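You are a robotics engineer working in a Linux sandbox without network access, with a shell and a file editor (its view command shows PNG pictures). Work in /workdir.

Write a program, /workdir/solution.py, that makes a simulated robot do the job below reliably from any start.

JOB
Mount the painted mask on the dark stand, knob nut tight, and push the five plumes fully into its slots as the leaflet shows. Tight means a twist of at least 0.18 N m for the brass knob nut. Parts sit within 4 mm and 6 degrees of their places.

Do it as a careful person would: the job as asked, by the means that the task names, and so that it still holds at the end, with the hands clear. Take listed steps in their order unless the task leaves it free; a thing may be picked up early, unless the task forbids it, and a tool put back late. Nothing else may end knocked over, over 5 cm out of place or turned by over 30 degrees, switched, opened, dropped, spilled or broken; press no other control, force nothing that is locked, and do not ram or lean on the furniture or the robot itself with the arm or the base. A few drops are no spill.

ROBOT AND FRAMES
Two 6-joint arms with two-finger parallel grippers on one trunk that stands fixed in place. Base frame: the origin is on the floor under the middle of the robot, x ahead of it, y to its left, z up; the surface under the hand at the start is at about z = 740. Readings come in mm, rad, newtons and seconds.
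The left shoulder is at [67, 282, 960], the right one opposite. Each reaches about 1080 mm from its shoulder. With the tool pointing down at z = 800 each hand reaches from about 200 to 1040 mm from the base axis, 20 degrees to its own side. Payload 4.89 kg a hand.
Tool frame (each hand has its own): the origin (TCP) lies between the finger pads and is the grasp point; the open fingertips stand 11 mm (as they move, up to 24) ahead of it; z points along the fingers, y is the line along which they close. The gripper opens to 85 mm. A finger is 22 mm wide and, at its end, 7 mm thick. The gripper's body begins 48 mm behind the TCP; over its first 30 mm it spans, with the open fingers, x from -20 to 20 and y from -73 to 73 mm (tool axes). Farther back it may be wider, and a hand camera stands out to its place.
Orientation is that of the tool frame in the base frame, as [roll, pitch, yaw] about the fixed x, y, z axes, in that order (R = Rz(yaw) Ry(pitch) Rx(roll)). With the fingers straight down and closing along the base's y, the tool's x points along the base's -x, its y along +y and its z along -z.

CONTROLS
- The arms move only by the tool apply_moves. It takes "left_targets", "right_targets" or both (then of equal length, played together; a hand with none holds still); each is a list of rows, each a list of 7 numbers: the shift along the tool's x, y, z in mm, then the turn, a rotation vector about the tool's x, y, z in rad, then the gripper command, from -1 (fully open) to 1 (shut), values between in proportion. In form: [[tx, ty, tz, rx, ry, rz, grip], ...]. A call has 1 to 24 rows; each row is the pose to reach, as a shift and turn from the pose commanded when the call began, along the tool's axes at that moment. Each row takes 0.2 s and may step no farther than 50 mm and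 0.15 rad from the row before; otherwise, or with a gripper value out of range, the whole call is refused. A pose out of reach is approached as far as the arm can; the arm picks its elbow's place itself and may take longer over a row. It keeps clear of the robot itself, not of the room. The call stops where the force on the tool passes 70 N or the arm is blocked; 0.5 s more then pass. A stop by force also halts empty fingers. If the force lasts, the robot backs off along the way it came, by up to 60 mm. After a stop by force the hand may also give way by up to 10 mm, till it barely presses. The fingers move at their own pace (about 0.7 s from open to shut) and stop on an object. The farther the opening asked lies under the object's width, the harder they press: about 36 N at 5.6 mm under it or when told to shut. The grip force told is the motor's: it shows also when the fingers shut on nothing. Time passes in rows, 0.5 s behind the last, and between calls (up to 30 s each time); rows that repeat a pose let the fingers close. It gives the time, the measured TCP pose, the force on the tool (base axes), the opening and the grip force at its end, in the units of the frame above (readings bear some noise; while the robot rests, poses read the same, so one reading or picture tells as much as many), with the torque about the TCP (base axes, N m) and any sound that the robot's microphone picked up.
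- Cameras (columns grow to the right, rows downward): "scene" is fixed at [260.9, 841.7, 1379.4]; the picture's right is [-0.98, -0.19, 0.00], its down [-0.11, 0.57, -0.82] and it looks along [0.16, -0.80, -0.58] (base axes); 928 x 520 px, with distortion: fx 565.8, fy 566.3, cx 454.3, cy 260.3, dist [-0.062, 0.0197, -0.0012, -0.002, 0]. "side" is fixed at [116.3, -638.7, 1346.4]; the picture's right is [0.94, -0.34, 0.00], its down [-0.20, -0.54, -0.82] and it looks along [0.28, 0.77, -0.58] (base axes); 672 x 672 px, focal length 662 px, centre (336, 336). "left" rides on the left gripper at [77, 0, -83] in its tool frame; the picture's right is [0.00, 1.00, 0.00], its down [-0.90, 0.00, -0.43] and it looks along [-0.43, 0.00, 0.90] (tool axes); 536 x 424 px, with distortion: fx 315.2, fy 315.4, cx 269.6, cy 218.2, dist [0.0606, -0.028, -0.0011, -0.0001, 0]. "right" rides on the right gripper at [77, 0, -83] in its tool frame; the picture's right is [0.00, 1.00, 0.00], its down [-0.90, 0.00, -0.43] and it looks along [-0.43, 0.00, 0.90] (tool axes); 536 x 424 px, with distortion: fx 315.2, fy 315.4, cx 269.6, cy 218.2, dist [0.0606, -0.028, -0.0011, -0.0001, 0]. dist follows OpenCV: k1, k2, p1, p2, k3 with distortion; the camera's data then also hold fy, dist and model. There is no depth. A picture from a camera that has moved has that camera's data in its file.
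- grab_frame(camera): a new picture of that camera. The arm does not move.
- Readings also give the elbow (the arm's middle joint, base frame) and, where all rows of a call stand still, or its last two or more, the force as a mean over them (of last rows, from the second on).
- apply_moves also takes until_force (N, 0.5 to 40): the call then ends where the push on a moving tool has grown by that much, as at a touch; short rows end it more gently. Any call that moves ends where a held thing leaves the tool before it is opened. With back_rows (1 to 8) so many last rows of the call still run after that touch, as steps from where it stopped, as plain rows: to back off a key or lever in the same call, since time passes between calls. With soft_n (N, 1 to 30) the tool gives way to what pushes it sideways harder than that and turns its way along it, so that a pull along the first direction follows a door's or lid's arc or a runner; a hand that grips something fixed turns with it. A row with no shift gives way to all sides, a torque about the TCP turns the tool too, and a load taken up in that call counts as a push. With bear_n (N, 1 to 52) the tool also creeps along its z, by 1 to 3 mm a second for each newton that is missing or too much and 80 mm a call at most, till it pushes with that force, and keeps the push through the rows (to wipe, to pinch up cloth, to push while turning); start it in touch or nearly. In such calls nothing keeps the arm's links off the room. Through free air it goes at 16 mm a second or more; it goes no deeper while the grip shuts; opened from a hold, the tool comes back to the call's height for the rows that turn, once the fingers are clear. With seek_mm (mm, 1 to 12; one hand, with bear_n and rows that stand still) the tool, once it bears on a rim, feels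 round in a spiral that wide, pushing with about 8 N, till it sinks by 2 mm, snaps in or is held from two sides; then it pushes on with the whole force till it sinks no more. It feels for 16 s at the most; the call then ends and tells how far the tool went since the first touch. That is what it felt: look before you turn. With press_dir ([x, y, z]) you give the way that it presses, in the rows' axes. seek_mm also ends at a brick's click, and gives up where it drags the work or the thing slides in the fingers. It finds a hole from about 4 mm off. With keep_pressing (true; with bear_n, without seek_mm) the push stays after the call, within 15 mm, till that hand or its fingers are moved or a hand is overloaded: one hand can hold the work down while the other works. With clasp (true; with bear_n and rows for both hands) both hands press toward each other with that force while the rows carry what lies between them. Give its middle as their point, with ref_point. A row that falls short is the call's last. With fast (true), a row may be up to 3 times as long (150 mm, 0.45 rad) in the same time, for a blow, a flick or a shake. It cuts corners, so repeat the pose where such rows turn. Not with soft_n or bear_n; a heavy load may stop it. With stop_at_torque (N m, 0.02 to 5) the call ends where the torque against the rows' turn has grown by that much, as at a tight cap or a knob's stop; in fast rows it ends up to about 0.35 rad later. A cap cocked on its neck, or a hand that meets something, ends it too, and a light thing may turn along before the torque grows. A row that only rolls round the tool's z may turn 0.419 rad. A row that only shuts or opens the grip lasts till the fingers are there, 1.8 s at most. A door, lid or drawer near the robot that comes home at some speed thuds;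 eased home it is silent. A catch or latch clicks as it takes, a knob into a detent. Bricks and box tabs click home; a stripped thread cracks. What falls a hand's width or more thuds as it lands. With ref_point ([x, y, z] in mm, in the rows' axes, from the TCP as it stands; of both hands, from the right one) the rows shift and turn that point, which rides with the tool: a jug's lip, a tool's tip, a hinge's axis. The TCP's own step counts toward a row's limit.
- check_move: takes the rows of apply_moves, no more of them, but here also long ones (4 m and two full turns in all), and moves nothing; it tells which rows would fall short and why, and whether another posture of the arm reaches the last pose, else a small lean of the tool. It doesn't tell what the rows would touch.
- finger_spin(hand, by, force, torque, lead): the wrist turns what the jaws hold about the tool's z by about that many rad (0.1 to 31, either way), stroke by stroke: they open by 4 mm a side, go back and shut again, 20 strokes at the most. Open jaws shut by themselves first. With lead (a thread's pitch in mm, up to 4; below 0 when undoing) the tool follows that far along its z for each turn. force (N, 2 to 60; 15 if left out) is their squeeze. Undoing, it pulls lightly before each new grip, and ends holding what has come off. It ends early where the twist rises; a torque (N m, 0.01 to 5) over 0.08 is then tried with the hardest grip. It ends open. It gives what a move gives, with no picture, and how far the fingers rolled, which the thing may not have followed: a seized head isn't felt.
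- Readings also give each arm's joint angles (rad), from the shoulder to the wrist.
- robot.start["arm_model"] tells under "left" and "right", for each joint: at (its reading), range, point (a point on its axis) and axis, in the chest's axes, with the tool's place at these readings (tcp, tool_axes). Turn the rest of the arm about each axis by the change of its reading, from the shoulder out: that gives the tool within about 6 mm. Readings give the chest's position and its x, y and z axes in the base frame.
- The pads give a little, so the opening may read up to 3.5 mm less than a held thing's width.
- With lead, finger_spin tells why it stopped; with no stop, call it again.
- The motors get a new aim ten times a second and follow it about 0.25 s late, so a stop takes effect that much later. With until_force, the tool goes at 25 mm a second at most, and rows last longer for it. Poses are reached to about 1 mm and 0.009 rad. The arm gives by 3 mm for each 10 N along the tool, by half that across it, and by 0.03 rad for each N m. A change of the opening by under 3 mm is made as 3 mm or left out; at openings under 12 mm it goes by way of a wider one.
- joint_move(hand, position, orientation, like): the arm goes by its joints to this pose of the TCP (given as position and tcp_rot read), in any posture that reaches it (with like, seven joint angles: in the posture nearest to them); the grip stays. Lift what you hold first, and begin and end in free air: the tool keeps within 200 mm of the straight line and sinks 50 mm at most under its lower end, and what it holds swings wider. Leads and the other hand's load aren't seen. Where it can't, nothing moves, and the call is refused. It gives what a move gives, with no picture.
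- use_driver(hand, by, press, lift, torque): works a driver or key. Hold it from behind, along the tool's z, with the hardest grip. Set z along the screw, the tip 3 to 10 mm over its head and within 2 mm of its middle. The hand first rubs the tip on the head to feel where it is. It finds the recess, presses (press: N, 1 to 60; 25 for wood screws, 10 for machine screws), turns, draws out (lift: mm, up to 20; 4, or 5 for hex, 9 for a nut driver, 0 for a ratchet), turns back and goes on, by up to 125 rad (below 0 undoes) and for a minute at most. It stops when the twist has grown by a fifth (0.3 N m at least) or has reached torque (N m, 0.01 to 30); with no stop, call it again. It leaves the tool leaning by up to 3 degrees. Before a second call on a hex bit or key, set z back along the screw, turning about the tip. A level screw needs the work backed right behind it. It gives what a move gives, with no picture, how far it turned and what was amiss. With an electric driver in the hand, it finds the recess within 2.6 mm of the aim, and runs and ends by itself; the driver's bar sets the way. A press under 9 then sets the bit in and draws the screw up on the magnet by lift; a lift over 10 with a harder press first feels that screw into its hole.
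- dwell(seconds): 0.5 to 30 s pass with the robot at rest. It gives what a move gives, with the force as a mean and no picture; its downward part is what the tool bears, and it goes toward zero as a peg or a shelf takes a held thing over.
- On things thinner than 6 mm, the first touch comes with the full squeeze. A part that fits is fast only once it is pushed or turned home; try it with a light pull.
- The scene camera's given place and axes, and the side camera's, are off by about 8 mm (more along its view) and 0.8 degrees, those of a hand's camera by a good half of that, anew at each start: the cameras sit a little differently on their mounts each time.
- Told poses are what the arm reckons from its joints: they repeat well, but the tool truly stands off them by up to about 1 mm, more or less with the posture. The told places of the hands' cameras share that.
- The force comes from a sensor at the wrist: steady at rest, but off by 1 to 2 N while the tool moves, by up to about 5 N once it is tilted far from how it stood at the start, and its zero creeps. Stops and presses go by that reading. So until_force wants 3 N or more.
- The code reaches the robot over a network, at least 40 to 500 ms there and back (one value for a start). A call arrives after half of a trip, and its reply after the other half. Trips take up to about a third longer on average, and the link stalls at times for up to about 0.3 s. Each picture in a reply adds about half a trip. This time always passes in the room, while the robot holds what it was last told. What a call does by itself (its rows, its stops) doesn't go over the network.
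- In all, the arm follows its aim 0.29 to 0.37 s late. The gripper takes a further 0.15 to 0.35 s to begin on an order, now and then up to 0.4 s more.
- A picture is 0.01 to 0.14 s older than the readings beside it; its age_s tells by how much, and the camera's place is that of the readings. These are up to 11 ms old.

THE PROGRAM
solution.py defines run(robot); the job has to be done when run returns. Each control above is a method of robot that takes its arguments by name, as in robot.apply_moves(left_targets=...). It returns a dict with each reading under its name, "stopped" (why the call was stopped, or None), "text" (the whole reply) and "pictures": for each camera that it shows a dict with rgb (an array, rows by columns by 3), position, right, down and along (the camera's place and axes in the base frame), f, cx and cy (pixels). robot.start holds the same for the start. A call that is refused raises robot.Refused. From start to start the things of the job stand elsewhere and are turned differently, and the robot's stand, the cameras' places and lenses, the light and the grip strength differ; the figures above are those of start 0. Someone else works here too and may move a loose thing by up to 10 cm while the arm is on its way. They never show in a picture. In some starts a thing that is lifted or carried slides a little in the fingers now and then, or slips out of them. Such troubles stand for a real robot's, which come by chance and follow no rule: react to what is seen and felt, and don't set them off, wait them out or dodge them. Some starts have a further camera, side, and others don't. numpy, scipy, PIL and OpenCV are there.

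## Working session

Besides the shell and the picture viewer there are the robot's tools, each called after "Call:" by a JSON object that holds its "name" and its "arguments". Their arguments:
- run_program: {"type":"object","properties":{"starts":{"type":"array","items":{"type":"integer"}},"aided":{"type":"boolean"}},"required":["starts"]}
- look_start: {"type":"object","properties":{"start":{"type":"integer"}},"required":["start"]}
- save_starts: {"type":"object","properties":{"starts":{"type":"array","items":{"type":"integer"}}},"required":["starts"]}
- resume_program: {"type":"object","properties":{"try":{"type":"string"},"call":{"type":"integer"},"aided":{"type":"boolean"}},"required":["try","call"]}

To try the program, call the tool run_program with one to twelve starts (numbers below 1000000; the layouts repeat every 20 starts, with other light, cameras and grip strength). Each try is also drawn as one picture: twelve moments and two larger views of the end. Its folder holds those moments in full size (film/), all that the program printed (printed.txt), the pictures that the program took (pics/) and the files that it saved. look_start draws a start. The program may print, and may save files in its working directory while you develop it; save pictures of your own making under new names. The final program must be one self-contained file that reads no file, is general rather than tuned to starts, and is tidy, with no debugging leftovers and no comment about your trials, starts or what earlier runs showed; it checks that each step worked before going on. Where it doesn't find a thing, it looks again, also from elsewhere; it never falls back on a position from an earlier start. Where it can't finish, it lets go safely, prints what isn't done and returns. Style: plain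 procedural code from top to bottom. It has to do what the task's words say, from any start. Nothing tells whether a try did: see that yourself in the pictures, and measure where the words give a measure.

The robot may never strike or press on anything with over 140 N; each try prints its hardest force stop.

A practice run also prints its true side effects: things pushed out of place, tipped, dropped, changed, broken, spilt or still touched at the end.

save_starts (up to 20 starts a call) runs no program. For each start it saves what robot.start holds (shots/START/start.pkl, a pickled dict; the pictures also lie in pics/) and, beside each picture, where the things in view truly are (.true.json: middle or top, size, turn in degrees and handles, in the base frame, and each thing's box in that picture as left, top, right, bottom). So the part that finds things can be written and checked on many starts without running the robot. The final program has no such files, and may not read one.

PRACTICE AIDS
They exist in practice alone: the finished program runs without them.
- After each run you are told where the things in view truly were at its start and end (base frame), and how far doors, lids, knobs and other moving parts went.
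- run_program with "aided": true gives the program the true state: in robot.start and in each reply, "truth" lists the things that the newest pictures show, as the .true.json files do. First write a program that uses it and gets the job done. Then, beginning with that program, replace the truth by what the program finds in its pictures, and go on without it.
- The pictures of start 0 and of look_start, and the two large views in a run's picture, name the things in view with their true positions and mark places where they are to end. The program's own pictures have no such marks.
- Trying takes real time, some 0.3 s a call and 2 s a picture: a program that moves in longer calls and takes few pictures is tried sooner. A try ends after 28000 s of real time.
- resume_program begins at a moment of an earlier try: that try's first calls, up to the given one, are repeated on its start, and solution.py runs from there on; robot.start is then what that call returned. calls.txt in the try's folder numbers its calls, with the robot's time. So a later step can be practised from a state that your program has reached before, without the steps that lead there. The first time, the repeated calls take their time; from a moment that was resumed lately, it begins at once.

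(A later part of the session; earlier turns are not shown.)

```bash
cd /workdir && sed -n 1040,1560p solution.py
```

```text
        if other == "leaflet":
            unseen |= painted(view, apply(pose, mesh["quads"]), 5)
        elif other == "board":
            beyond = 1 - painted(view, box_quads(thing_boxes([other])), 0)
            for paint in ("wood", "dark") + ("white",) * (name != "leaflet"):
                explained += beyond * likeness(view, paint)
        else:
            for k, paint in enumerate(mesh["palette"]):
                if paint not in ("mat", "ground", "any"):
                    faces = apply(pose, mesh["quads"][mesh["paints"] == k])
                    explained += painted(view, faces, 2) * likeness(view, paint)
    explained = np.minimum(explained, 1)
    maps = np.array([2 * likeness(view, paint) - 1 for paint in MESH[kind_of(name)]["palette"]])
    return (maps * (1 - explained) - 0.25 * explained) * (1 - unseen)


def colour_score(view, maps, mesh, poses, stride):
    """For each pose: the evidence summed over the area that the thing would show, and that area."""
    local = (inverse(view["pose"]) @ poses).astype(np.float32)
    middles = apply(local, mesh["skin"].mean(0)[None])[:, 0]
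    shown = mesh["shown"][:, ::stride][(-np.einsum("nij,ni->nj", local[:, :3, :3], middles) @ WAYS.T).argmax(1)]
    dots = rows_of(*mesh["skin"][::stride].T, 1).astype(np.float32)
    u, v, depth = ((view["lens"].astype(np.float32) @ local[:, :3]) @ dots.T).swapaxes(0, 1)
    depth = np.maximum(depth, 20)
    u, v = (u / depth + 0.5).astype(np.int32), (v / depth + 0.5).astype(np.int32)
    width, height = view["size"].tolist()
    shown = shown * ((u > 0) & (v > 0) & (u < width) & (v < height)) * stride
    found = maps.take((mesh["skin paints"][::stride] * height + v) * width + u, mode="clip")
    zoom = np.minimum(view["range"] ** 2 * length(middles) / np.maximum(middles[:, 2], 40) ** 3, 2.5)
    return np.array([(found * shown).sum(1), shown.sum(1)]) * zoom


def rest_on(mesh, poses, low, high):
    """Lifts or lowers poses till the thing's lowest point lies between two heights."""
    lowest = (poses[:, 2, :3] @ mesh["skin"][::3].T).min(1) + poses[:, 2, 3]
    return shift(0, 0, np.clip(lowest, low, high) - lowest) @ poses


def ways_to_lie(kind, count):
    """Random poses over the origin, in the ways that such a thing can stand or lie."""
    random = state["random"]
    spun = turn(Z, random.uniform(-1, 1, count) * (30 if kind in ("board", "leaflet", "rest") else 180))
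    if kind in UPRIGHT:
        return shift(0, 0, TABLE_Z if kind == "leaflet" else BOARD_Z) @ spun
    poses = frame([0, 0, 0], Rotation.random(count, random).as_matrix())
    if kind in PLUME_LENGTH:
        odd = random.random((2, count)) < 0.35
        poses = turn(X, 93 + odd[0] * random.normal(-10, 25, count)) @ turn(Z, odd[1] * random.uniform(0, 180, count))
    elif kind == "nut":
        poses[::2] = np.eye(4)
    floor = BOARD_Z + random.choice([-9, 0, 0, 0, 12, 26], count)
    poses = rest_on(MESH[kind], poses, floor, floor)
    if kind == "mask":
        poses[::8], poses[1::8] = shift(0, 0, BOARD_Z + REST_SEAT), shift(0, 0, BOARD_Z + STAND_SEAT)
    return spun @ poses


def guesses(view, maps, kind, count):
    """Poses that put the thing's key paint where a view shows that paint."""
    mesh, random = MESH[kind], state["random"]
    key = mesh["palette"].index(KEY_PAINT[kind])
    found = np.argwhere(maps[key] > 0.4)[:, ::-1]
    if len(found) < 25:
        return np.zeros((0, 4, 4))
    pixels = middles = random.choice(found, 400)
    for _ in range(2):
        near = cdist(middles, pixels) < 2 * length(mesh["skin"].std(0)) * view["lens"][0, 0] / view["range"]
        middles = near @ pixels / np.maximum(near.sum(1, keepdims=True), 1)
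    picks = random.integers(400, size=count)
    pixels = middles[picks] + (pixels - middles)[picks] * random.random((count, 1)) ** 3
    rays = rotate(view["pose"], rows_of(*pixels.T, 1) @ np.linalg.inv(view["lens"]).T)
    poses, dots = ways_to_lie(kind, count), mesh["skin paints"] == key
    anchors = mesh["shown"][:, dots] @ mesh["skin"][dots] / (mesh["shown"][:, dots].sum(1, keepdims=True) + 1e-9)
    anchors = anchors[(-np.einsum("nij,ni->nj", poses[:, :3, :3], rays) @ WAYS.T).argmax(1)]
    reach = apply(poses, anchors[:, None])[:, 0] - spot(view["pose"])
    poses = frame(rays * reach[:, 2:] / rays[:, 2:] - reach) @ poses
    return poses[rays[:, 2] < -0.3]


def in_work_area(kind, poses):
    if kind == "board":
        return np.ones(len(poses), bool)
    x, y, _ = spot(inverse(things["board"]) @ poses).T
    if kind == "leaflet":
        return (x > 120) & (x < 450) & (abs(y) < 400)
    return (abs(x) < 330) & (abs(y) < 800)


def likely_poses(name):
    """Where a thing was last seen, and where it belongs on the mask."""
    poses = [state["last seen"][name]] if name in state["last seen"] else []
    homes = [slot_frame(angle) for angle, colour in SLOTS if colour == kind_of(name)]
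    if "mask" in things and state["joined"]:
        poses += [things["mask"] @ home for home in ([NUT_SEAT] if name == "nut" else homes)]
    return np.reshape(poses, (-1, 4, 4))


def search(name, views, near=None):
    """The pose that best explains the colours in the views, its score and the area that it shows.

    Looks everywhere, or only near a pose.
    """
    kind, random = kind_of(name), state["random"]
    mesh = MESH[kind]
    middle, sizes = frame(mesh["skin"].mean(0)), mesh["skin"].var(0)
    steps = np.r_[1, 1, 1, (sizes.sum() - sizes) ** -0.5] * ([1, 1, 0, 0, 0, 1] if kind in UPRIGHT else 1)
    views = [dict(view, range=view["pose"][2, 3] - BOARD_Z if near is None
                  else length(spot(view["pose"] - near @ middle))) for view in views]
    maps = [evidence(view, name) for view in views]
    if near is None:
        count = (24000 if kind == "mask" else 6000) // len(views)
        pool = np.concatenate([guesses(view, one, kind, count) for view, one in zip(views, maps)])
        pool = np.concatenate([pool[in_work_area(kind, pool)], likely_poses(name)])
    else:
        pool = near @ nudge(random.normal(0, [9, 9, 9, 0.15, 0.15, 0.9], (600, 6)) * np.linspace(0, 1, 600)[:, None])
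    if not len(pool):
        return None, 0.0, 0.0
    coarse = np.clip(np.sqrt(sizes.sum()) / 10, 3.5, 20)
    for blur, count, stride in ((1, 32, 3), (0.5, 14, 2), (0.25, 6, 1), (0.12, 2, 1)):
        soft = [np.array([cv2.GaussianBlur(np.maximum(one, (1 - 0.6 * blur) * one), (0, 0),
                                           0.7 * blur * coarse * view["lens"][0, 0] / view["range"])
                          for one in stack]) for view, stack in zip(views, maps)]

        def judge(poses):
            return sum(colour_score(view, stack, mesh, poses, stride) for view, stack in zip(views, soft))

        if kind in PLUME_LENGTH and blur == 0.5:
            pool = np.concatenate([pool, pool @ middle @ turn(Y, 180) @ inverse(middle)])
        scores = np.concatenate([judge(part)[0] for part in np.array_split(pool, len(pool) // 1000 + 1)])
        pool, kept = pool[np.argsort(-scores)], []
        while len(pool) and len(kept) < count:
            kept.append(pool[0])
            apart = length(apply(pool - pool[0], mesh["skin"][::40])).mean(1)
            pool = pool[apart > 2.5 * blur * coarse]
        pool = np.array(kept)
        for size in np.geomspace(1.6, 0.5, 6) * blur * coarse:
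            moves = middle @ nudge(random.normal(0, size, (24, 6)) * steps * np.linspace(0, 1, 24)[:, None] ** 0.5)
            tries = (pool[:, None] @ moves @ inverse(middle)).reshape(-1, 4, 4)
            if kind not in UPRIGHT:
                tries = rest_on(mesh, tries, TABLE_Z - 1, BOARD_Z + 150)
            pool = tries[judge(tries)[0].reshape(-1, 24).argmax(1) + 24 * np.arange(len(pool))]
    scores, areas = judge(pool)
    return pool[scores.argmax()], scores.max(), areas[scores.argmax()]


# ---------------------------------------------------------------- looking for the things

FIXTURES = ("board", "leaflet", "stand", "holder", "mask", "rest")
BLOCKS = ("board", "holder", "rest")
PLUMES = ("purple plume", "pink plume 1", "pink plume 2", "yellow plume 1", "yellow plume 2")
SMALL_PARTS = (*PLUMES, "nut")
LEAST_SCORE = {"board": 0.35, "leaflet": 0.1, "stand": 0.4, "holder": 0.3, "mask": 0.15, "rest": 0.2,
               "nut": 0.35, **dict.fromkeys(PLUME_LENGTH, 0.15)}
GOOD_FIT = {"stand": 0.25, "mask": 0.23, "nut": 0.3, **dict.fromkeys(PLUME_LENGTH, 0.36)}
FOCUS = {"stand": ([0, 0, 120], 105, 36), "mask": ([-30, 0, 15], 165, 27), "nut": ([0, 0, 10], 160, 27),
         **dict.fromkeys(PLUME_LENGTH, ([0, 0, 35], 180, 27))}


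def look(hand):
    """Takes a picture. The camera's told place also tells where the tool has settled."""
    picture = state["robot"].grab_frame(camera=hand)["pictures"][hand]
    told, mounts = pointing(picture["position"], picture["along"], picture["right"]), state["camera"][hand]["told"]
    mounts.append(as_six(inverse(tool_pose(hand) @ CAMERA_MOUNT) @ told))
    state["aim"][hand] = state["tool"][hand] = told @ inverse(CAMERA_MOUNT @ nudge(np.mean(mounts, 0)))
    if state["held"][hand]:
        things[state["held"][hand]] = tool_pose(hand) @ state["in hand"][hand]
    return view_of(hand, picture)


def presence(name, views, slack=2.5):
    """The share of a thing's paints that show within so many mm of their places; near 1 if few are in view."""
    pose, found = things[name], [np.ones(int(5 * slack))]
    for view, mesh, covers in sights_of(name, views):
        points = apply(pose, mesh["skin"])
        pixels, depth = project(view, points)
        facing = (rotate(pose, mesh["skin normals"]) * unit(spot(view["pose"]) - points)).sum(1)
        shown = np.flatnonzero(inside(view, pixels, 3) & (depth > 30) & (facing > 0.12))
        shown = shown[~hidden(spot(view["pose"]), points[shown], apply(pose, mesh["triangles"]))]
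        covered = hidden(spot(view["pose"]), points[shown], covers)
        shown = shown[~covered]
        found.append(np.ones(covered.sum() // 4))
        for k, paint in enumerate(mesh["palette"]):
            dots = shown[mesh["skin paints"][shown] == k]
            if len(dots) and paint not in ("mat", "ground", "any"):
                grow = 1 + int(slack * view["lens"][0, 0] / depth[dots].mean() / 1.5)
                found.append(sample(cv2.dilate(likeness(view, paint), None, iterations=grow), pixels[None, dots])[0])
    return np.concatenate(found).mean()


def least_presence(name):
    return 0.55 if name in FIXTURES else 0.7


def expect(name, views, slack=2.5):
    """Makes sure that each view shows a thing where it is thought to be."""
    if min(presence(name, [view], slack) for view in views) < least_presence(name):
        if holder_of(name):
            raise Trouble(f"the {name} does not lie in the fingers as it should")
        lose(name, "is not where it was")


def sees_own_arm(hand, tools, distances):
    """For tool poses: whether the upper arm blocks the camera's sight within so many mm."""
    middles, radii = link_balls(arm_layout(hand, solve_joints(hand, tools)[0])[1][:3])
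    local = apply(inverse(tools @ CAMERA_MOUNT), middles)
    return ((local[..., 2] > 0) & (local[..., 2] < distances[:, None]) & (length(local[..., :2]) < radii + 30)).any(1)


def look_at(hand, target, distance, lean, earlier=(), subjects=(), lowest=0):
    """Pictures a point from about so far and so slanted, with a free sight, and unlike the earlier views."""
    bearings, leans = np.radians(grid(np.arange(0, 360, 20) + state["random"].uniform(0, 20),
                                      np.unique(np.clip(lean + np.array([-36, -24, -12, 0, 12]), 3, 80))))
    ways = rows_of(np.sin(leans) * np.cos(bearings), np.sin(leans) * np.sin(bearings), -np.cos(leans))
    cost = abs(np.degrees(leans) - lean) / 30
    for view in earlier:
        apart = np.degrees(np.arccos(np.clip(ways @ unit(target - spot(view["pose"])), -1, 1)))
        cost += 4 * ramp(apart, 15 + lean, 0)
    covers = thing_boxes(name for name in things if name not in ("board", *subjects))
    covers += hand_boxes(OTHER[hand], *out_of_the_way(OTHER[hand]))
    rays = pointing(target, -ways, X + Y)
    beam = rows_of(0, 0, np.arange(16, 200, 6), 0)
    cost += 3 * ramp(gap(rays, beam, covers), 8, -3)
    way, far, roll = grid(range(len(ways)), [1, 1.2, 1.45, 1.8], range(0, 360, 45))
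    way, roll = way.astype(int), np.radians(roll)
    sideways = rows_of(-np.sin(bearings), np.cos(bearings), 0)[way]
    right = np.cos(roll)[:, None] * sideways + np.sin(roll)[:, None] * np.cross(ways[way], sideways)
    goals = pointing(target - distance * far[:, None] * ways[way], ways[way], right) @ inverse(CAMERA_MOUNT)
    cost = cost[way] + 2 * far + 0.4 * awkwardness(hand, goals) + 5 * sees_own_arm(hand, goals, distance * far)
    high = goals[:, 2, 3] > lowest
    if not travel_to_any(hand, goals[high], cost[high], 18, (85, 30)):
        raise Trouble(f"the {hand} arm finds no place to look from")
    set_opening(hand, 85)
    view = look(hand)
    for name in FIXTURES[2:]:
        if name in things and name not in subjects and not holder_of(name):
            expect(name, [view], 5)
    return view


def nearest_free_hand(point):
    free = [hand for hand in HANDS if is_idle(hand)]
    return max(free, key=lambda hand: SIDE[hand] * point[1])


def calibrate(hand):
    """Sets a camera's white balance by the mat and its place by the finger pads. Gives a view."""
    camera = state["camera"][hand]
    for x in (480, 380, 600, 700):
        travel(hand, pointing([x, 50 + 170 * SIDE[hand], SAFE_Z + 111], -Z, Y) @ inverse(CAMERA_MOUNT))
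        colour, share = mat_colour(look(hand)["image"])
        if share > 0.04:
            camera["gain"] = camera["gain"] * MAT_COLOUR / colour
            views = []
            for opening in (18, 50, 85):
                set_opening(hand, opening)
                views.append(look(hand))
            mount, fit = fit_mount(views)
            if fit > 0.33:
                camera["mount"] = mount
                return dict(views[-1], pose=tool_pose(hand) @ mount)
    raise Trouble(f"the {hand} camera does not show the work mat and the fingers")


def overview(targets, count, lean):
    """So many views of each target, from high up."""
    views = []
    park_loads()
    for target in targets:
        own = []
        for _ in range(count):
            own.append(look_at(nearest_free_hand(target), target, 465, lean, own, FIXTURES, SAFE_Z - 10))
        views += own
    return views


def loose_things():
    return [name for name in SMALL_PARTS if name in things and name not in state["joined"] and not holder_of(name)]


def find(*wanted):
    """Looks for the things that are missing: first where they were, then all over the table."""
    random = state["random"]
    for attempt in range(5):
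        missing = [name for name in FIXTURES + wanted if name not in things]
        if not missing:
            return
        if attempt == 4:
            raise Trouble(f"the {missing[0]} is nowhere to be seen")
        if "board" in missing:
            names, views = ["board"], [calibrate(hand) for hand in HANDS]
        elif attempt == 0 and state["setbacks"] < 2 and all(name in state["last seen"] for name in missing):
            names, views = missing, overview([np.r_[spot(state["last seen"][missing[0]])[:2], BOARD_Z]], 3, 15)
        else:
            places = rows_of(0, [-420, -200, 20, 260], 0) + random.normal(0, 30 * (attempt > 1), (4, 3)) * (X + Y)
            names, views = FIXTURES + SMALL_PARTS, overview(apply(things["board"], places), 2, max(12 * attempt, 15))
        moved = [name for name in (*FIXTURES[2:], *loose_things())
                 if name in things and not holder_of(name) and presence(name, views, 5) < least_presence(name)]
        for name in moved:
            if name in things:
                forget(name)
        for name in names if set(moved) <= set(names) else []:
            if name == "board" or name not in (*things, *state["joined"]):
                pose, score, area = search(name, views)
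                if score > LEAST_SCORE[kind_of(name)] * area:
                    locate(name, pose)
                    if name in BLOCKS:
                        refine(name, views, [5, 5, 0.01, 0.0001, 0.0001, 0.025])


def refine(name, views, spread, starts=None, reach=12, part=None):
    """Fits a thing, or a part of it, to the edges in the views, from the best of some first guesses."""
    sights = [(view, MESH.get(part, mesh), covers) for view, mesh, covers in sights_of(name, views)]
    pose, fit = best_fit(sights, [things[name]] if starts is None else starts, spread, reach)
    locate(name, pose)
    return fit


def measure(name, views):
    """Finds the exact pose of a thing that lies or stands near where it is thought to be."""
    pose, kind = things[name], kind_of(name)
    if kind == "stand" and name in state["joined"]:
        identify("mask", views)
        return refine(name, views, [0.5, 0.5, 0.3, 0.0002, 0.0002, 0.001], reach=5, part="stud")
    if kind == "stand":
        refine(name, views, [3, 3, 1, 0.003, 0.003, 0.001], reach=14)
        if is_near("mask", name):  # the peg's turn is hard to see under the mask
            return refine(name, views, [0.3, 0.3, 0.3, 0.0002, 0.0002, 0.01], reach=5, part="peg")
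        starts = things[name] @ turn(Z, np.arange(-2, 3) * 18)
        return refine(name, views, [0.3, 0.3, 0.3, 0.0002, 0.0002, 0.2], starts, 5, "peg")
    if kind == "mask":
        return refine(name, views, [3, 3, 3, 0.04, 0.04, 0.04], reach=14)
    searched = search(name, views, pose)[0]
    if kind == "nut":
        middle = shift(0, 0, NUT_HEIGHT / 2)
        ways = np.concatenate([turn(X, np.array([0, 180])), turn(Z, np.arange(8) * 45) @ turn(X, 90)])
        starts = frame(spot(searched @ middle)) @ ways @ inverse(middle)
        return refine(name, views, [2, 2, 2, 0.15, 0.15, 0.01], starts, 8)
    return refine(name, views, [3, 3, 3, 0.05, 0.05, 0.15], [pose, searched], 10)


def identify(name, views):
    """Measures a thing, and makes sure that the views bear the result out."""
    fit = measure(name, views)
    expect(name, views)
    if fit < GOOD_FIT[kind_of(name)] * (1 - state["setbacks"] / 24):
        lose(name, "does not look as it should")


def close_views(hand, name, count):
    point, distance, lean = FOCUS[kind_of(name)]
    target = spot(things[name] @ frame(point))
    views = [look_at(hand, target, 240, 20, [], [name])]
    while len(views) < count:
        expect(name, views, 12)
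        views.append(look_at(hand, target, distance, lean, views, [name]))
    return views


def is_near(name, other):
    return gap(things[name][None], BALLS[kind_of(name)], thing_boxes([other]))[0] < 25


def inspect(name):
    """Looks closely at a thing from several sides and measures it and the blocks beside it. Gives the views."""
    find(name)
    views = close_views(nearest_free_hand(spot(things[name])), name, 2 if name in SMALL_PARTS else 3)
    identify(name, views)
    for other in BLOCKS[1:]:
        if name in SMALL_PARTS and is_near(name, other):
            refine(other, views, [1.2, 1.2, 0.01, 0.0001, 0.0001, 0.006], reach=7)
    return views


# ---------------------------------------------------------------- ways to hold the things

HOVER = 65.0
STILL = turn(Z, np.zeros(8))
ROUND = turn(Z, np.arange(0, 360, 30))[:, :3, 1]


def grips_at(point, closing, toward, width, leans, depths, cost=0.0, skews=(0,), rooms=(14, 7), final=False):
    """Tool poses that close on a point of a thing, its fingertips so deep past that point.

    A skewed grip turns the thing as the pads settle on it. Only a final grip can put it in its place.
    """
    lean, depth, skew, room, flip = grid(leans, depths, skews, rooms, [0, 180])
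    square = pointing(point, toward, np.cross(closing, toward)) @ turn(Y, lean) @ turn(Z, flip)
    back = shift(0, 0, depth - fingertip(width))
    cost = cost + abs(lean) / 60 + (max(depths) - depth) / 4 + abs(skew) / 20 + (max(rooms) - room) / 12
    return {"pose": square @ turn(X, skew) @ back, "settled": square @ back, "width": width + 0 * room,
            "opening": width + room, "cost": cost, "final": final & (abs(lean) < 55)}


def plume_grips(colour):
    tip, vane, ferrule, tang = rows_of(0, 0, [PLUME_LENGTH[colour] - 20, PLUME_LENGTH[colour] - 55, 6, -21])
    skews = range(-30, 31, 10)
    grips = [grips_at(vane, Y, -Z, 2.6, [0, 12, -12, 25, -25], [0], rooms=[24], final=True),
             grips_at(tip, Y, -Z, 2.6, [24, -24, 31, -31, 38, -38], [12], 1.5, rooms=[24], final=True)]
    for side in (1, -1):
        grips += [grips_at(ferrule, X, side * Y, 14.2, [0, 20, -20], [4.2, 2, 0], 0, skews),
                  grips_at(ferrule, X, side * Y, 14.2, [0], [4.2, 2, 0], 2.5, skews, rooms=[4]),
                  grips_at(ferrule, Y, side * X, 11.8, [0, 20, -20], [5, 2, -1], 0.5, skews),
                  grips_at(tang, X, side * Y, 7.1, [0], [9, 4], 2.5),
                  grips_at(tang, Y, side * X, 3, [0], [10, 4], 2, rooms=[18])]
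    for some in grips:
        camera_over_tip = spot(some["pose"] @ CAMERA_MOUNT)[:, 2] > 100
        some["cost"] += 3 * camera_over_tip * ~some["final"]
    return grips


def mask_grips():
    grips = [grips_at([0, 0, 10], Y, -Z, HUB_WIDTH, np.arange(-15, 200, 15), [7, 2], rooms=[22, 10], final=True)]
    for toward, z in ((-Z, 7), (Z, 0)):
        grips += [grips_at([x, 0, z], Y, toward, 22, [0, 20, -20, 40, -40], [8], 2) for x in (-29, -24)]
    for y in (-80, -65, -50, -35, 35, 50, 65, 80):
        normal = shell_point(y, 0, 1) - shell_point(y, 0)
        for toward, z in ((-Z, shell_top(y)), (Z, shell_bottom(y))):
            grips.append(grips_at(shell_point(y, z), normal, toward, 2.6, [0, 25, -25, 50, -50], [20], 3, rooms=[20]))
    return grips


def nut_grips():
    leans = np.arange(-157.5, 181, 22.5)
    return [grips_at([0, 0, 9], way, -Z, NUT_WIDTH, leans, [5.5, 1], rooms=[18, 8], final=True) for way in ROUND[:6]]


def all_of(kind, sets):
    """Joins sets of grips, but for those where the open hand would run into the thing itself."""
    grips = {key: np.concatenate([some[key] for some in sets]) for key in sets[0]}
    free = np.ones(len(grips["pose"]), bool)
    for opening, back in zip(*grid(np.unique(grips["opening"]), [0, 14, 36])):
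        some, balls = grips["opening"] == opening, balls_in(finger_boxes(opening) + body_boxes(opening))
        free[some] &= gap(grips["pose"][some] @ shift(0, 0, -back), balls, SOLID[kind]) > 1
    return {key: values[free] for key, values in grips.items()}


GRIPS = {
    "mask": all_of("mask", mask_grips()),
    "nut": all_of("nut", nut_grips()),
    **{colour: all_of(colour, plume_grips(colour)) for colour in PLUME_LENGTH},
}


def reach_costs(hand, tools, openings, cost, **scene):
    """Adds what it takes to get to tool poses from behind; infinite where there is no way in."""
    cost = np.where(tilt(tools) > 80, cost + awkwardness(hand, tools), np.inf)
    cost += state["random"].random(len(cost)) * state["setbacks"]
    scene.setdefault("partner", out_of_the_way(OTHER[hand]))
    for back, margin in ((0, 1.2), (14, 1.2), (36, 1.2), (HOVER, 6)):
        joints, spare = solve_joints(hand, tools @ shift(0, 0, -back))
        cost[spare < 0.1] = np.inf
        for opening in np.unique(openings[np.isfinite(cost)]):
            some = np.flatnonzero(np.isfinite(cost) & (openings == opening))
            lack = np.maximum(margin - clearance(hand, joints[some], opening, **scene), 0)
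            cost[some] += np.where(lack > 0.7 * state["setbacks"], np.inf, 5 * lack)
    return cost + 0.1 * abs(joints[:, 5]) + ramp(spare, 0.4, 0.1)


def cheapest(costs, count):
    return np.argsort(costs)[:min(count, np.isfinite(costs).sum())]


def taking_costs(hand, name, **scene):
    grips = GRIPS[kind_of(name)]
    return reach_costs(hand, things[name] @ grips["pose"], grips["opening"], grips["cost"], **scene)


def placing_costs(name, goals):
    """For each hand and grip: what it takes to get to one of the goals, with and without hand-overs."""
    grips, direct = GRIPS[kind_of(name)], {}
    for hand in HANDS:
        tools = (goals[:, None] @ grips["settled"]).reshape(-1, 4, 4)
        scene = {"ignore": [name], "partner": [parking(OTHER[hand])]}
        usable = np.tile(grips["final"], len(goals)) & (SIDE[hand] * tools[:, 1, 2] < 0.2)
        joints, spare = solve_joints(hand, frame(80 * goals[0, :3, 2]) @ tools[usable])
        usable[usable] = (spare > 0.1) & (clearance(hand, joints, 0, **scene) > 8)
        cost = np.where(usable, np.tile(grips["cost"], len(goals)), np.inf)
        for key in ("width", "opening"):
            cost = reach_costs(hand, tools, np.tile(grips[key], len(goals)), cost, **scene)
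        direct[hand] = cost.reshape(len(goals), -1).min(0)
    for hand in HANDS:
        leans_its_way = SIDE[hand] * goals[0, 1, 2] > 0.15
        if leans_its_way and np.isfinite(direct[hand].min()):
            direct[OTHER[hand]][:] = np.inf
    ways_in = grips["settled"][:, :3, 2]
    passing = 5 + 10 * (grips["final"][:, None] | (ways_in @ ways_in.T > 0.3))
    passed = {hand: np.minimum((passing + direct[OTHER[hand]]).min(1), direct[hand].min() + 10) for hand in HANDS}
    return {hand: np.minimum(direct[hand], passed[hand]) for hand in HANDS}, direct


# ---------------------------------------------------------------- taking and passing on

def rise_by(hand, height, force=12.0, step=20.0):
    return slide(hand, shift(0, 0, height) @ state["aim"][hand], force, step)


def back_off(hand):
    play(hand, straight(state["aim"][hand], state["aim"][hand] @ shift(0, 0, -HOVER), 11, 5))
    state["aim"][hand] = tool_pose(hand)


def let_go(hand, opening):
    state["held"][hand] = None
    set_opening(hand, opening)


def measure_load(name, views):
    """Measures how a held thing has slid and turned between the pads."""
    hand = holder_of(name)
    closing = abs(state["in hand"][hand][1, :3])
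    spread = np.r_[3.5 - 2 * closing, 0.02 + 0.08 * closing] * ([1, 1, 1, 1, 1, 0.05] if name == "nut" else 1)
    pads = tool_pose(hand) @ shift(0, 0, 15)
    turned = pads @ turn(Y, np.arange(-4, 5) * 11) @ inverse(pads) @ things[name]
    if refine(name, views, spread, reach=14) < GOOD_FIT[kind_of(name)]:
        refine(name, views, 1.5 * spread, [things[name], *turned], 20)
    expect(name, views)


def take(hand, name, grip, earlier):
    """Closes a hand on a thing, after a last look at it from just before the grip."""
    way, giver = {key: values[grip] for key, values in GRIPS[kind_of(name)].items()}, holder_of(name)
```

```bash
cd /workdir && sed -n 1560,2111p solution.py
```

```text
    way, giver = {key: values[grip] for key, values in GRIPS[kind_of(name)].items()}, holder_of(name)
    goal = things[name] @ way["pose"]
    if room_at(hand, tool_pose(hand), opening=way["opening"]) > 4:
        set_opening(hand, way["opening"])
    for _ in range(3):
        travel(hand, goal @ shift(0, 0, -HOVER))
        if giver:
            measure_load(name, [look(one) for one in HANDS])
        else:
            view = look(hand)
            refine(name, earlier + [view], [1.2, 1.2, 1.2, 0.015, 0.015, 0.015], reach=8)
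            expect(name, [view])
        planned, goal = goal, things[name] @ way["pose"]
        if length(spot(goal - planned)) < 6 and angle_between(goal, planned) < 5:
            break
    set_opening(hand, way["opening"])
    if slide(hand, goal, 6) and length(spot(tool_pose(hand) - goal)) > 2:
        back_off(hand)
        raise Trouble(f"the fingers met something on their way to the {name}")
    set_opening(hand, 0)
    if opening_now(hand) < 0.5 or abs(opening_now(hand) + 1 - way["width"]) > 4:
        set_opening(hand, way["opening"])
        back_off(hand)
        raise Trouble(f"the fingers did not close on the {name} as planned")
    if giver:
        let_go(giver, opening_now(giver) + 18)
    state["held"][hand], state["in hand"][hand], state["grip"][hand] = name, inverse(way["settled"]), grip
    if giver:
        back_off(giver)


def grasp(name, onward=dict.fromkeys(HANDS, 0)):
    """Closes on a loose thing with the hand and grip that suit its way onward. Gives the hand."""
    for _ in range(6):
        views = inspect(name)
        costs = {hand: taking_costs(hand, name) + onward[hand] for hand in HANDS}
        hand = min(HANDS, key=lambda hand: costs[hand].min())
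        if np.isfinite(costs[hand].min()) and (state["misses"] < 2 or name not in SMALL_PARTS):
            state["misses"] += 1
            take(hand, name, costs[hand].argmin(), views if hand == views[0]["hand"] else [])
            state["misses"] = 0
            return hand
        state["misses"] = 0
        make_room(name)
    raise Trouble(f"the fingers find no room round the {name}")


def meeting_place(giver, name, grip):
    """A pose in the air over the board where the other hand can take a held thing with that grip, or None."""
    taker, grips, random = OTHER[giver], GRIPS[kind_of(name)], state["random"]
    spots = apply(things["board"], random.uniform([-60, -330, 110], [110, 60, 330], (4000, 3)))
    places = frame(spots, Rotation.random(4000, random).as_matrix())
    giving, taking = places @ inverse(state["in hand"][giver]), places @ grips["pose"][grip]
    hovering = taking @ shift(0, 0, -HOVER)
    cost = spots[:, 2] / 150 + 2 * ramp(length((spots - spot(things["stand"]))[:, :2]), 190, 90)
    for hand, tools, share in ((giver, giving, 1), (taker, taking, 0.5), (taker, hovering, 0.5)):
        joints, spare = solve_joints(hand, tools)
        cost += share * np.where(spare > 0.25, awkwardness(hand, tools) + 0.15 * joint_effort(hand, joints), np.inf)
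    for k in cheapest(cost, 40):
        if (room_at(giver, giving[k], partner=[]) > 20
                and room_at(giver, giving[k] @ shift(0, 0, -HOVER), opening=50, ignore=[name], partner=[taking[k]]) > 15
                and room_at(taker, hovering[k], opening=grips["opening"][grip], ignore=[name], partner=[giving[k]]) > 15
                and room_at(taker, taking[k], opening=grips["opening"][grip], ignore=[name], partner=[giving[k]]) > 2):
            return giving[k]
    return None


def hand_over(name, onward):
    """Passes a held thing to the other hand."""
    giver = holder_of(name)
    taker, grips, opening = OTHER[giver], GRIPS[kind_of(name)], opening_now(giver)
    giving_hand = [one for wide in (opening, opening + 20) for one in finger_boxes(wide) + body_boxes(wide)]
    tools = state["in hand"][giver] @ grips["pose"]
    costs = grips["cost"] + onward[taker] + state["random"].random(len(tools)) * state["setbacks"]
    costs[(tilt(tools) < 65) | (angle_between(grips["pose"], grips["settled"]) > 1)] = np.inf
    for wide in np.unique([grips["opening"], grips["width"]]):
        some = np.flatnonzero((grips["opening"] == wide) | (grips["width"] == wide))
        costs[some[gap(tools[some], balls_in(finger_boxes(wide)), giving_hand) < 1.5]] = np.inf
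    for grip in cheapest(costs, 25):
        place = meeting_place(giver, name, grip)
        if place is not None:
            travel(giver, place)
            take(taker, name, grip, [])
            return
    raise Trouble(f"the {name} cannot be passed to the other hand")


def set_down(hand):
    """Lays what a hand holds on a free spot of the board."""
    name, random = state["held"][hand], state["random"]
    balls = BALLS[kind_of(name)]
    bearing, lean, roll = random.uniform([0, 115, 0], [360, 180, 360], (600, 3)).T
    turns = turn(Z, bearing) @ turn(Y, lean) @ turn(Z, roll)
    load = apply(turns @ state["in hand"][hand], balls[:, :3])
    lowest = (load[..., 2] - balls[:, 3]).min(1)
    spots = apply(things["board"], random.uniform([-50, -300, 30], [90, 300, 30], (600, 3)))
    tools = frame(spots - rows_of(*load.mean(1).T[:2], lowest)) @ turns
    cost = awkwardness(hand, tools) + (load[..., 2].mean(1) - lowest) / 10
    others = thing_boxes(other for other in things if other not in (name, "board"))
    cost -= gap(shift(0, 0, -30) @ tools @ state["in hand"][hand], balls, others, 70.0) / 15
    if not travel_to_any(hand, tools, cost, 20, (opening_now(hand), opening_now(hand) + 16)):
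        raise Trouble(f"there is no place to lay the {name} down")
    rise_by(hand, -50, 4, 2.5)
    let_go(hand, opening_now(hand) + 16)
    forget(name)
    back_off(hand)


def lift(hand):
    """Raises a load that was just grasped, as far as gives it more room."""
    heights = np.array([45, 32, 20, 10])
    rooms = clearance(hand, solve_joints(hand, shift(0, 0, heights) @ state["aim"][hand])[0])
    if rise_by(hand, heights[np.minimum(rooms, 8).argmax()]):
        raise Trouble(f"the {state['held'][hand]} is caught on something")


def fetch(name, goals):
    """Gets a thing into a hand in such a way that it can be put at one of the goals. Gives the hand."""
    onward, direct = placing_costs(name, goals)
    if not np.isfinite(np.min(list(direct.values()))):
        raise Trouble(f"the place of the {name} is out of reach")
    if not holder_of(name):
        lift(grasp(name, onward))
    for _ in range(5):
        hand = holder_of(name)
        if np.isfinite(direct[hand][state["grip"][hand]]):
            return hand
        hand_over(name, onward)
    raise Trouble(f"no grip suits the place of the {name}")


# ---------------------------------------------------------------- pressing with shut fingers

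def fingertip_poses(points, leans):
    """Tool poses that put the lowest part of the shut fingertips just over a point, and that point's index."""
    index, lean, bearing, roll = grid(range(len(points)), leans, range(0, 360, 30), range(0, 360, 90))
    lowest = frame(points[index.astype(int)] + Z * (2 + 4 * np.sin(np.radians(lean)))[:, None])
    tips = lowest @ turn(Z, bearing) @ turn(Y, 180 - lean) @ shift(-7 * (lean > 0), 0, 0)
    return tips @ turn(Z, roll) @ shift(0, 0, -fingertip(0)), index.astype(int)


def touch_down(hand, tool, name):
    """Brings the shut fingertips down on a thing."""
    set_opening(hand, 0)
    travel(hand, tool @ shift(0, 0, -HOVER))
    expect(name, [look(hand)], 3)
    if slide(hand, shift(0, 0, 3) @ tool, 5) or not rise_by(hand, -18, 4, 1):
        back_off(hand)
        raise Trouble(f"the fingertips did not meet the {name} where they should")


def bear_down(hand, shifts, force, **options):
    """Presses straight down through the shifts. The arm gives more along the tool than across it."""
    state["pressing"] = hand
    down = unit(-state["aim"][hand][2, :3] * [1, 1, 1.3])
    play(hand, shifts @ state["aim"][hand], bear_n=force, press_dir=down.tolist(), **options)


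def stop_pressing():
    hand, state["pressing"] = state["pressing"], None
    if hand:
        clear = shift(0, 0, 8) @ state["aim"][hand] @ shift(0, 0, -4)
        play(hand, straight(state["aim"][hand], clear, 4, 5))
        back_off(hand)


def can_be_taken(name, ignore=()):
    return any(np.isfinite(taking_costs(hand, name, ignore=ignore).min()) for hand in HANDS)


def drag_shifts(name):
    """Level shifts that give a lying thing more room, the best first. None leads near the table's edge."""
    pose, balls = shift(0, 0, 2) @ things[name], BALLS[kind_of(name)]
    steps = np.concatenate([far * ROUND for far in (12, 25, 45, 70)])
    fixed, loose = thing_boxes(FIXTURES), thing_boxes(other for other in loose_things() if other != name)
    gaps = np.array([[gap(frame(share * steps) @ pose, balls, boxes) for boxes in (fixed, loose)]
                     for share in np.linspace(0, 1, 9)])
    meets_fixed, meets_loose = gaps.min(0) < np.minimum(gaps[0], [[0], [3]]) - 1
    x = spot(inverse(things["board"]) @ frame(steps) @ pose @ frame(balls[:, :3].mean(0)))[:, 0]
    room = gap(frame(steps) @ pose, balls, thing_boxes(FIXTURES[1:]) + loose, 20.0)
    cost = length(steps) / 8 - room + 40 * ramp(abs(x), 110, 160) + 50 * meets_loose
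    free = ~meets_fixed & (x > min(np.clip(-182, x.mean() - 13, x.mean() - 3), -130))
    return steps[free][np.argsort((cost + 4 * state["setbacks"] * state["random"].random(len(cost)))[free])]


def top_points(name):
    """Points on top of a lying thing where a fingertip can press on it."""
    skin = apply(things[name], MESH[kind_of(name)]["skin"])
    points = apply(things[name], rows_of(0, 0, [7, 35, 55, 72] if name in PLUMES else [10]))
    points[:, 2] = np.where(cdist(points[:, :2], skin[:, :2]) < 10, skin[:, 2], 0).max(1)
    return points


def drag_aside(name):
    """Drags a thing to where it can be taken. Tells whether there was such a place."""
    start, (tools, index) = things[name], fingertip_poses(top_points(name), [0, 20, 40])
    costs = {hand: reach_costs(hand, tools, 0 * index, index / 4 - tilt(tools) / 60, ignore=[name]) for hand in HANDS}
    hand = min(HANDS, key=lambda hand: costs[hand].min())
    tools = tools[cheapest(costs[hand], 40)]
    for step in drag_shifts(name)[:20] if len(tools) else []:
        things[name], firsts = frame(step) @ start, frame(-2 * unit(step)) @ tools
        free = np.isfinite(sum(reach_costs(hand, ends, np.zeros(len(tools)), 0, ignore=[name])
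                               for ends in (firsts, frame(step) @ firsts)))
        helps = free.any() and can_be_taken(name)
        things[name] = start
        if helps:
            touch_down(hand, firsts[free.argmax()], name)
            bear_down(hand, frame(np.clip(np.arange(-4, 17) / 15, 0, 1)[:, None] * step), 7, until_force=18)
            stop_pressing()
            things[name] = frame(step) @ start
            forget(name)
            return True
    return False


def lay_aside(name):
    """Carries a thing to a free spot. Tells whether it could be taken."""
    if not can_be_taken(name):
        return False
    hand = grasp(name)
    lift(hand)
    set_down(hand)
    return True


def make_room(name):
    """Moves a plume that crowds a thing to a freer place, or else the thing itself."""
    near = [other for other in loose_things() if other in PLUMES and other != name and is_near(name, other)]
    for other in sorted(near, key=lambda other: (not can_be_taken(other), not can_be_taken(name, [other]))):
        inspect(other)
        if lay_aside(other) or drag_aside(other):
            return find(other)
    if not drag_aside(name):
        raise Trouble(f"the fingers find no room round the {name}")


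def steady(hand, partner, push, radius, force):
    """Holds the stand's foot down on the side that a push would lift, out of the way of the partner's poses.

    Pressed near its rim the foot resists tipping best, near its middle turning.
    """
    points = apply(things["stand"], radius * ROUND + 19 * Z)
    tools, index = fingertip_poses(points, [25, 40, 55])
    to_middle = unit(spot(things["stand"])[:2] - points[index, :2])
    inward = (tools[:, :2, 2] * to_middle).sum(1)
    cost = np.where(inward > 0.75 * length(tools[:, :2, 2]), -2 * inward - 2 * to_middle @ push[:2], np.inf)
    cost = reach_costs(hand, tools, 0 * index, cost, partner=partner)
    for best in cheapest(cost, 40):
        if room_at(hand, tools[best], opening=0, ignore=["stand", "board"], partner=partner) > 10:
            touch_down(hand, tools[best], "stand")
            bear_down(hand, STILL, force, keep_pressing=True)
            return
    raise Trouble("no hand can hold the stand down")


# ---------------------------------------------------------------- putting a held thing in its place

def offset(name, goal):
    """Where a thing is, as seen from its goal."""
    return spot(inverse(goal) @ things[name])


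def carry_to(name, pose, force):
    """Moves a held thing straight to a pose. Tells whether it met that much force."""
    hand = holder_of(name)
    return slide(hand, pose @ inverse(state["in hand"][hand]), force)


def side_views(hand, target, subjects):
    first = look_at(hand, target, 150, 62, [], subjects)
    return [first, look_at(hand, target, 150, 62, [first], subjects)]


def line_up(name, base, homes, height):
    """Brings a thing so high over one of its homes on the base, as the other hand's camera sees both."""
    hand = fetch(name, things[base] @ homes)
    tools = things[base] @ homes @ inverse(state["in hand"][hand])
    costs = reach_costs(hand, tools, np.full(len(tools), opening_now(hand)), 0, ignore=[name])
    if not np.isfinite(costs.min()):
        raise Trouble(f"the {hand} hand cannot bring the {name} to its place")
    home = homes[costs.argmin()]
    over = things[base] @ home @ shift(0, 0, height)
    travel(hand, over @ shift(0, 0, height + 15) @ inverse(state["in hand"][hand]))
    view = look(hand)
    expect(base, [view], 5)
    if presence(name, [view], 5) < 0.75:
        measure_load(name, side_views(OTHER[hand], spot(things[name]), [name]))
    if carry_to(name, over, 6):
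        rise_by(hand, 40)
        raise Trouble(f"the {name} met something over its place")
    views = side_views(OTHER[hand], spot(over @ shift(0, 0, -0.45 * height)), [base])
    identify(base, views)
    measure_load(name, views)
    state["aim"][hand] = tool_pose(hand)
    carry_to(name, things[base] @ home @ shift(0, 0, height - 4), 6)
    return hand, things[base] @ home


def press(name, goal, force, turns, **options):
    """Pushes a held thing along its goal's axis with a force, while it goes through small turns."""
    hand = holder_of(name)
    aim = state["aim"][hand] = tool_pose(hand)
    pivot = frame(spot(things[name]), goal[:3, :3])
    along = rotate(inverse(aim), -goal[:3, 2])
    play(hand, pivot @ turns @ inverse(pivot) @ aim, bear_n=force, press_dir=along.tolist(), **options)


def pull_out(name, goal, height, why):
    carry_to(name, frame(height * goal[:3, 2]) @ things[name], 40)
    raise Trouble(f"the {name} {why}")


def join(name, place):
    state["joined"][name] = place
    locate("mask", things["mask"])


def nearest_to(name, poses):
    return poses[angle_between(poses, things[name]).argmin()]


def confirm(name, home, views):
    """Measures that a part sits at its home on the mask, and only then counts it as joined."""
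    goal = things["mask"] @ home
    state["joined"].pop(name, None)
    if name == "nut":
        refine(name, views, [0.5, 0.5, 2.5, 0.02, 0.02, 0.001], goal @ shift(0, 0, [0, 4]))
    else:
        refine(name, views, [1, 1, 3, 0.03, 0.03, 0.03], goal @ shift(0, 0, [0, 8, 16]))
    expect(name, views)
    if length(offset(name, goal)) > 2.5 or tilt(inverse(goal) @ things[name]) > 5:
        raise Trouble(f"the {name} is not home")
    join(name, home)


def views_of_mask(hand, name):
    """Two views of a part on the mask, with the mask measured in them."""
    views = side_views(hand, spot(things[name] @ shift(0, 0, 5)), [name, "mask"])
    identify("mask", views)
    return views


# ---------------------------------------------------------------- the steps of the leaflet

STUD_FOOT = shift(0, 0, STAND_SEAT) @ NUT_SEAT
TIGHT, FIRM = 0.2, 0.3
ON_THREAD = 7.0


def mask_seats():
    """The four ways that the mask fits the stand's square peg."""
    return things["stand"] @ shift(0, 0, STAND_SEAT) @ turn(Z, np.arange(4) * 90)


def mask_is_seated():
    seat = nearest_to("mask", mask_seats())
    return length(offset("mask", seat)) < 3.5 and tilt(things["mask"]) < 6


def mount_mask():
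    if holder_of("mask") or length(spot(things["mask"] - mask_seats()[0])) > 12:
        park_loads()
        inspect("stand")
        lower_mask_on_peg()
    inspect("mask")
    if not mask_is_seated():
        rise_by(grasp("mask"), 60)
        raise Trouble("the mask does not sit on the stand")
    join("stand", shift(0, 0, -STAND_SEAT))


def slots_in_reach(seat):
    """Whether the hands could put the outer plumes into a mask on this seat."""
    as_they_are = dict(things)
    things.update({name: seat @ slot_frame(angle) for name, (angle, _) in zip(PLUMES, SLOTS)})
    costs = [np.min(list(placing_costs(name, things[name][None])[1].values())) for name in PLUMES[-2:]]
    things.clear()
    things.update(as_they_are)
    return np.isfinite(costs).all()


def best_seat():
    """The seat on which the mask faces the front best, of those that leave its slots well in reach."""
    seats = sorted(mask_seats(), key=lambda seat: angle_between(seat, things["board"]))
    return next((seat for seat in seats if all(map(slots_in_reach, seat @ turn(Z, np.array([5, -5]))))), seats[0])


def lower_mask_on_peg():
    hand, seat = line_up("mask", "stand", inverse(things["stand"]) @ best_seat()[None], 44)
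    for degrees in (4, 8, 0):
        carry_to("mask", seat @ shift(0, 0, -6), 10)
        if offset("mask", seat)[2] < 2.5:
            break
        if not degrees:
            pull_out("mask", seat, 60, "does not go down the peg")
        press("mask", seat, 12, turn(Z, degrees * np.sin(np.linspace(0, 2 * np.pi, 20))))
    let_go(hand, 48)
    back_off(hand)


def set_nut_on_stud():
    hand, seat = line_up("nut", "stand", STUD_FOOT @ turn(Z, np.arange(4) * 90), 24)
    carry_to("nut", seat, 6)
    if offset("nut", seat)[2] > ON_THREAD:
        press("nut", seat, 8, STILL, seek_mm=3)
    if offset("nut", seat)[2] > ON_THREAD:
        pull_out("nut", seat, 30, "does not go onto the stud")
    let_go(hand, 46)
    back_off(hand)


def over_nut(height):
    """Tool poses along the stud, with the fingertips beside a nut that stands so high on it."""
    return (things["stand"] @ STUD_FOOT @ shift(0, 0, max(height, 2) + 2 + fingertip(NUT_WIDTH))
            @ TOOL_DOWN @ turn(Z, np.arange(0, 360, 30)))


def spin_nut(hand, height):
    """Turns the nut down its thread till it is firm, or as firm as the fingers get it. Tells if it is tight."""
    torque = FIRM
    for _ in range(9):
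        if slide(hand, frame(spot(over_nut(height)[0]), state["aim"][hand][:3, :3])):
            return False
        reply = state["robot"].finger_spin(hand=hand, by=30, force=15, torque=torque, lead=1)
        note(reply)
        state["opening"][hand], state["aim"][hand] = opening_now(hand), tool_pose(hand)
        why = reply["stopped"] or ""
        twist = re.search(r"about ([\d.]+) N m", why)
        if "rose to the torque" in why or twist and float(twist[1]) >= TIGHT:
            return True
        if "on nothing" in why:
            return False
        if reply["fingers rolled"] < 1.2 * reply["strokes"]:
            torque = max(torque - 0.035, TIGHT)
        height -= reply["fingers rolled"] / (2 * np.pi)
    return False


def screw_nut_on():
    find("nut")
    if holder_of("nut") or length(offset("nut", things["stand"] @ STUD_FOOT)) > 15:
        set_nut_on_stud()
    views = views_of_mask(nearest_free_hand(spot(things["nut"])), "nut")
    refine("nut", views, [2, 2, 3, 0.05, 0.05, 0.001], things["stand"] @ STUD_FOOT @ shift(0, 0, [0, 5, 12]))
    expect("nut", views)
    height = offset("nut", things["stand"] @ STUD_FOOT)[2]
    if height > ON_THREAD + 1:
        rise_by(grasp("nut"), 40)
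        raise Trouble("the nut does not sit on the stud")
    tools = over_nut(height)
    costs = {hand: reach_costs(hand, tools, np.full(len(tools), 46), 0) for hand in HANDS}
    hand = min(HANDS, key=lambda hand: costs[hand].min())
    travel(hand, tools[costs[hand].argmin()] @ shift(0, 0, -HOVER))
    set_opening(hand, 46)
    steady(OTHER[hand], [tool_pose(hand), *tools[::2]], -Z, 34, 32)
    tight = spin_nut(hand, height)
    set_opening(hand, 46)
    back_off(hand)
    stop_pressing()
    if not tight:
        raise Trouble("the nut does not get tight")
    things["nut"] = things["mask"] @ NUT_SEAT
    confirm("nut", NUT_SEAT, views_of_mask(hand, "nut"))


def push_plume_in(angle, colour):
    homes = slot_frame(angle) @ turn(Z, np.array([0, 180]))
    loose = [name for name in PLUMES if kind_of(name) == colour and name not in state["joined"]]
    find(*loose)
    slot = things["mask"] @ homes[0]
    started = [name for name in loose if length(offset(name, slot)) < TANG]
    name = min(started or loose, key=lambda name: (not holder_of(name), -slot[1, 2] * things[name][1, 3]))
    if started and not holder_of(name):
        hand = grasp(name, placing_costs(name, things["mask"] @ homes)[1])
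        home = nearest_to(name, things["mask"] @ homes)
    else:
        hand, home = line_up(name, "mask", homes, TANG + 12)
    steady(OTHER[hand], [tool_pose(hand), home @ inverse(state["in hand"][hand])], -home[:3, 2], 52, 20)
    if not carry_to(name, home @ shift(0, 0, -7), 8):
        pull_out(name, home, 50, "missed its slot")
    if offset(name, home)[2] > TANG - 4:
        press(name, home, 12, STILL, seek_mm=3)
    for force in (18, 30, 44):
        if offset(name, home)[2] < TANG - 2:
            press(name, home, force, STILL)
        if offset(name, home)[2] < 1:
            break
    else:
        pull_out(name, home, 40, "does not go into its slot")
    let_go(hand, 26)
    back_off(hand)
    stop_pressing()
    things[name] = home
    confirm(name, inverse(things["mask"]) @ home, views_of_mask(hand, name))


def check_whole():
    """Looks the finished mask over once more. A part that is not home counts as still to do."""
    middle = spot(things["mask"] @ shift(-30, 0, 40))
    hand, views = nearest_free_hand(middle), []
    for _ in range(3):
        views.append(look_at(hand, middle, 210, 55, views, ["mask", *state["joined"]]))
    identify("mask", views)
    for name in ("nut", *PLUMES):
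        confirm(name, state["joined"][name], views)
    state["checked"] = True


def still_to_do():
    """The steps that are not done yet, in the leaflet's order: each in words, and how to do it."""
    steps = [("mount the mask", "stand" in state["joined"], mount_mask),
             ("tighten the nut", "nut" in state["joined"], screw_nut_on)]
    for angle, colour in SLOTS:
        filled = any(length(spot(joint - slot_frame(angle))) < 1 for joint in state["joined"].values())
        steps.append((f"push a {colour} plume into the slot at {angle} degrees", filled, push_plume_in, angle, colour))
    steps.append(("check the whole", state["checked"], check_whole))
    return [(words, *how) for words, done, *how in steps if not done]


def succeeds(action, *details):
    try:
        action(*details)
        return True
    except (Trouble, state["robot"].Refused) as trouble:
        print(f"Trouble: {trouble}.")
        return False


def clear_hands(emptied):
    """Draws the idle hands away from the work; if they are to be emptied, the others too."""
    succeeds(stop_pressing)
    for hand in sorted(HANDS, key=is_idle, reverse=True):
        if emptied and state["held"][hand]:
            succeeds(set_down, hand)
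        if is_idle(hand) and not succeeds(park, hand):
            succeeds(rise_by, hand, 60)


def run(robot):
    wake_up(robot)
    for _ in range(45):
        if not still_to_do() or state["setbacks"] > 7:
            break
        if succeeds(find) and succeeds(*still_to_do()[0][1:]):
            state["setbacks"] = 0
        else:
            state["setbacks"] += 1
            clear_hands(emptied=state["setbacks"] % 3 == 0)
    for _ in range(2):
        clear_hands(emptied=True)
    for words, *_ in still_to_do():
        print(f"Not done: {words}.")
```

```bash
cd /workdir && cp solution.py data/solution_028.py && md5sum solution.py
```

```text
62a062eb002194b39f92dd4d60085850  solution.py
```

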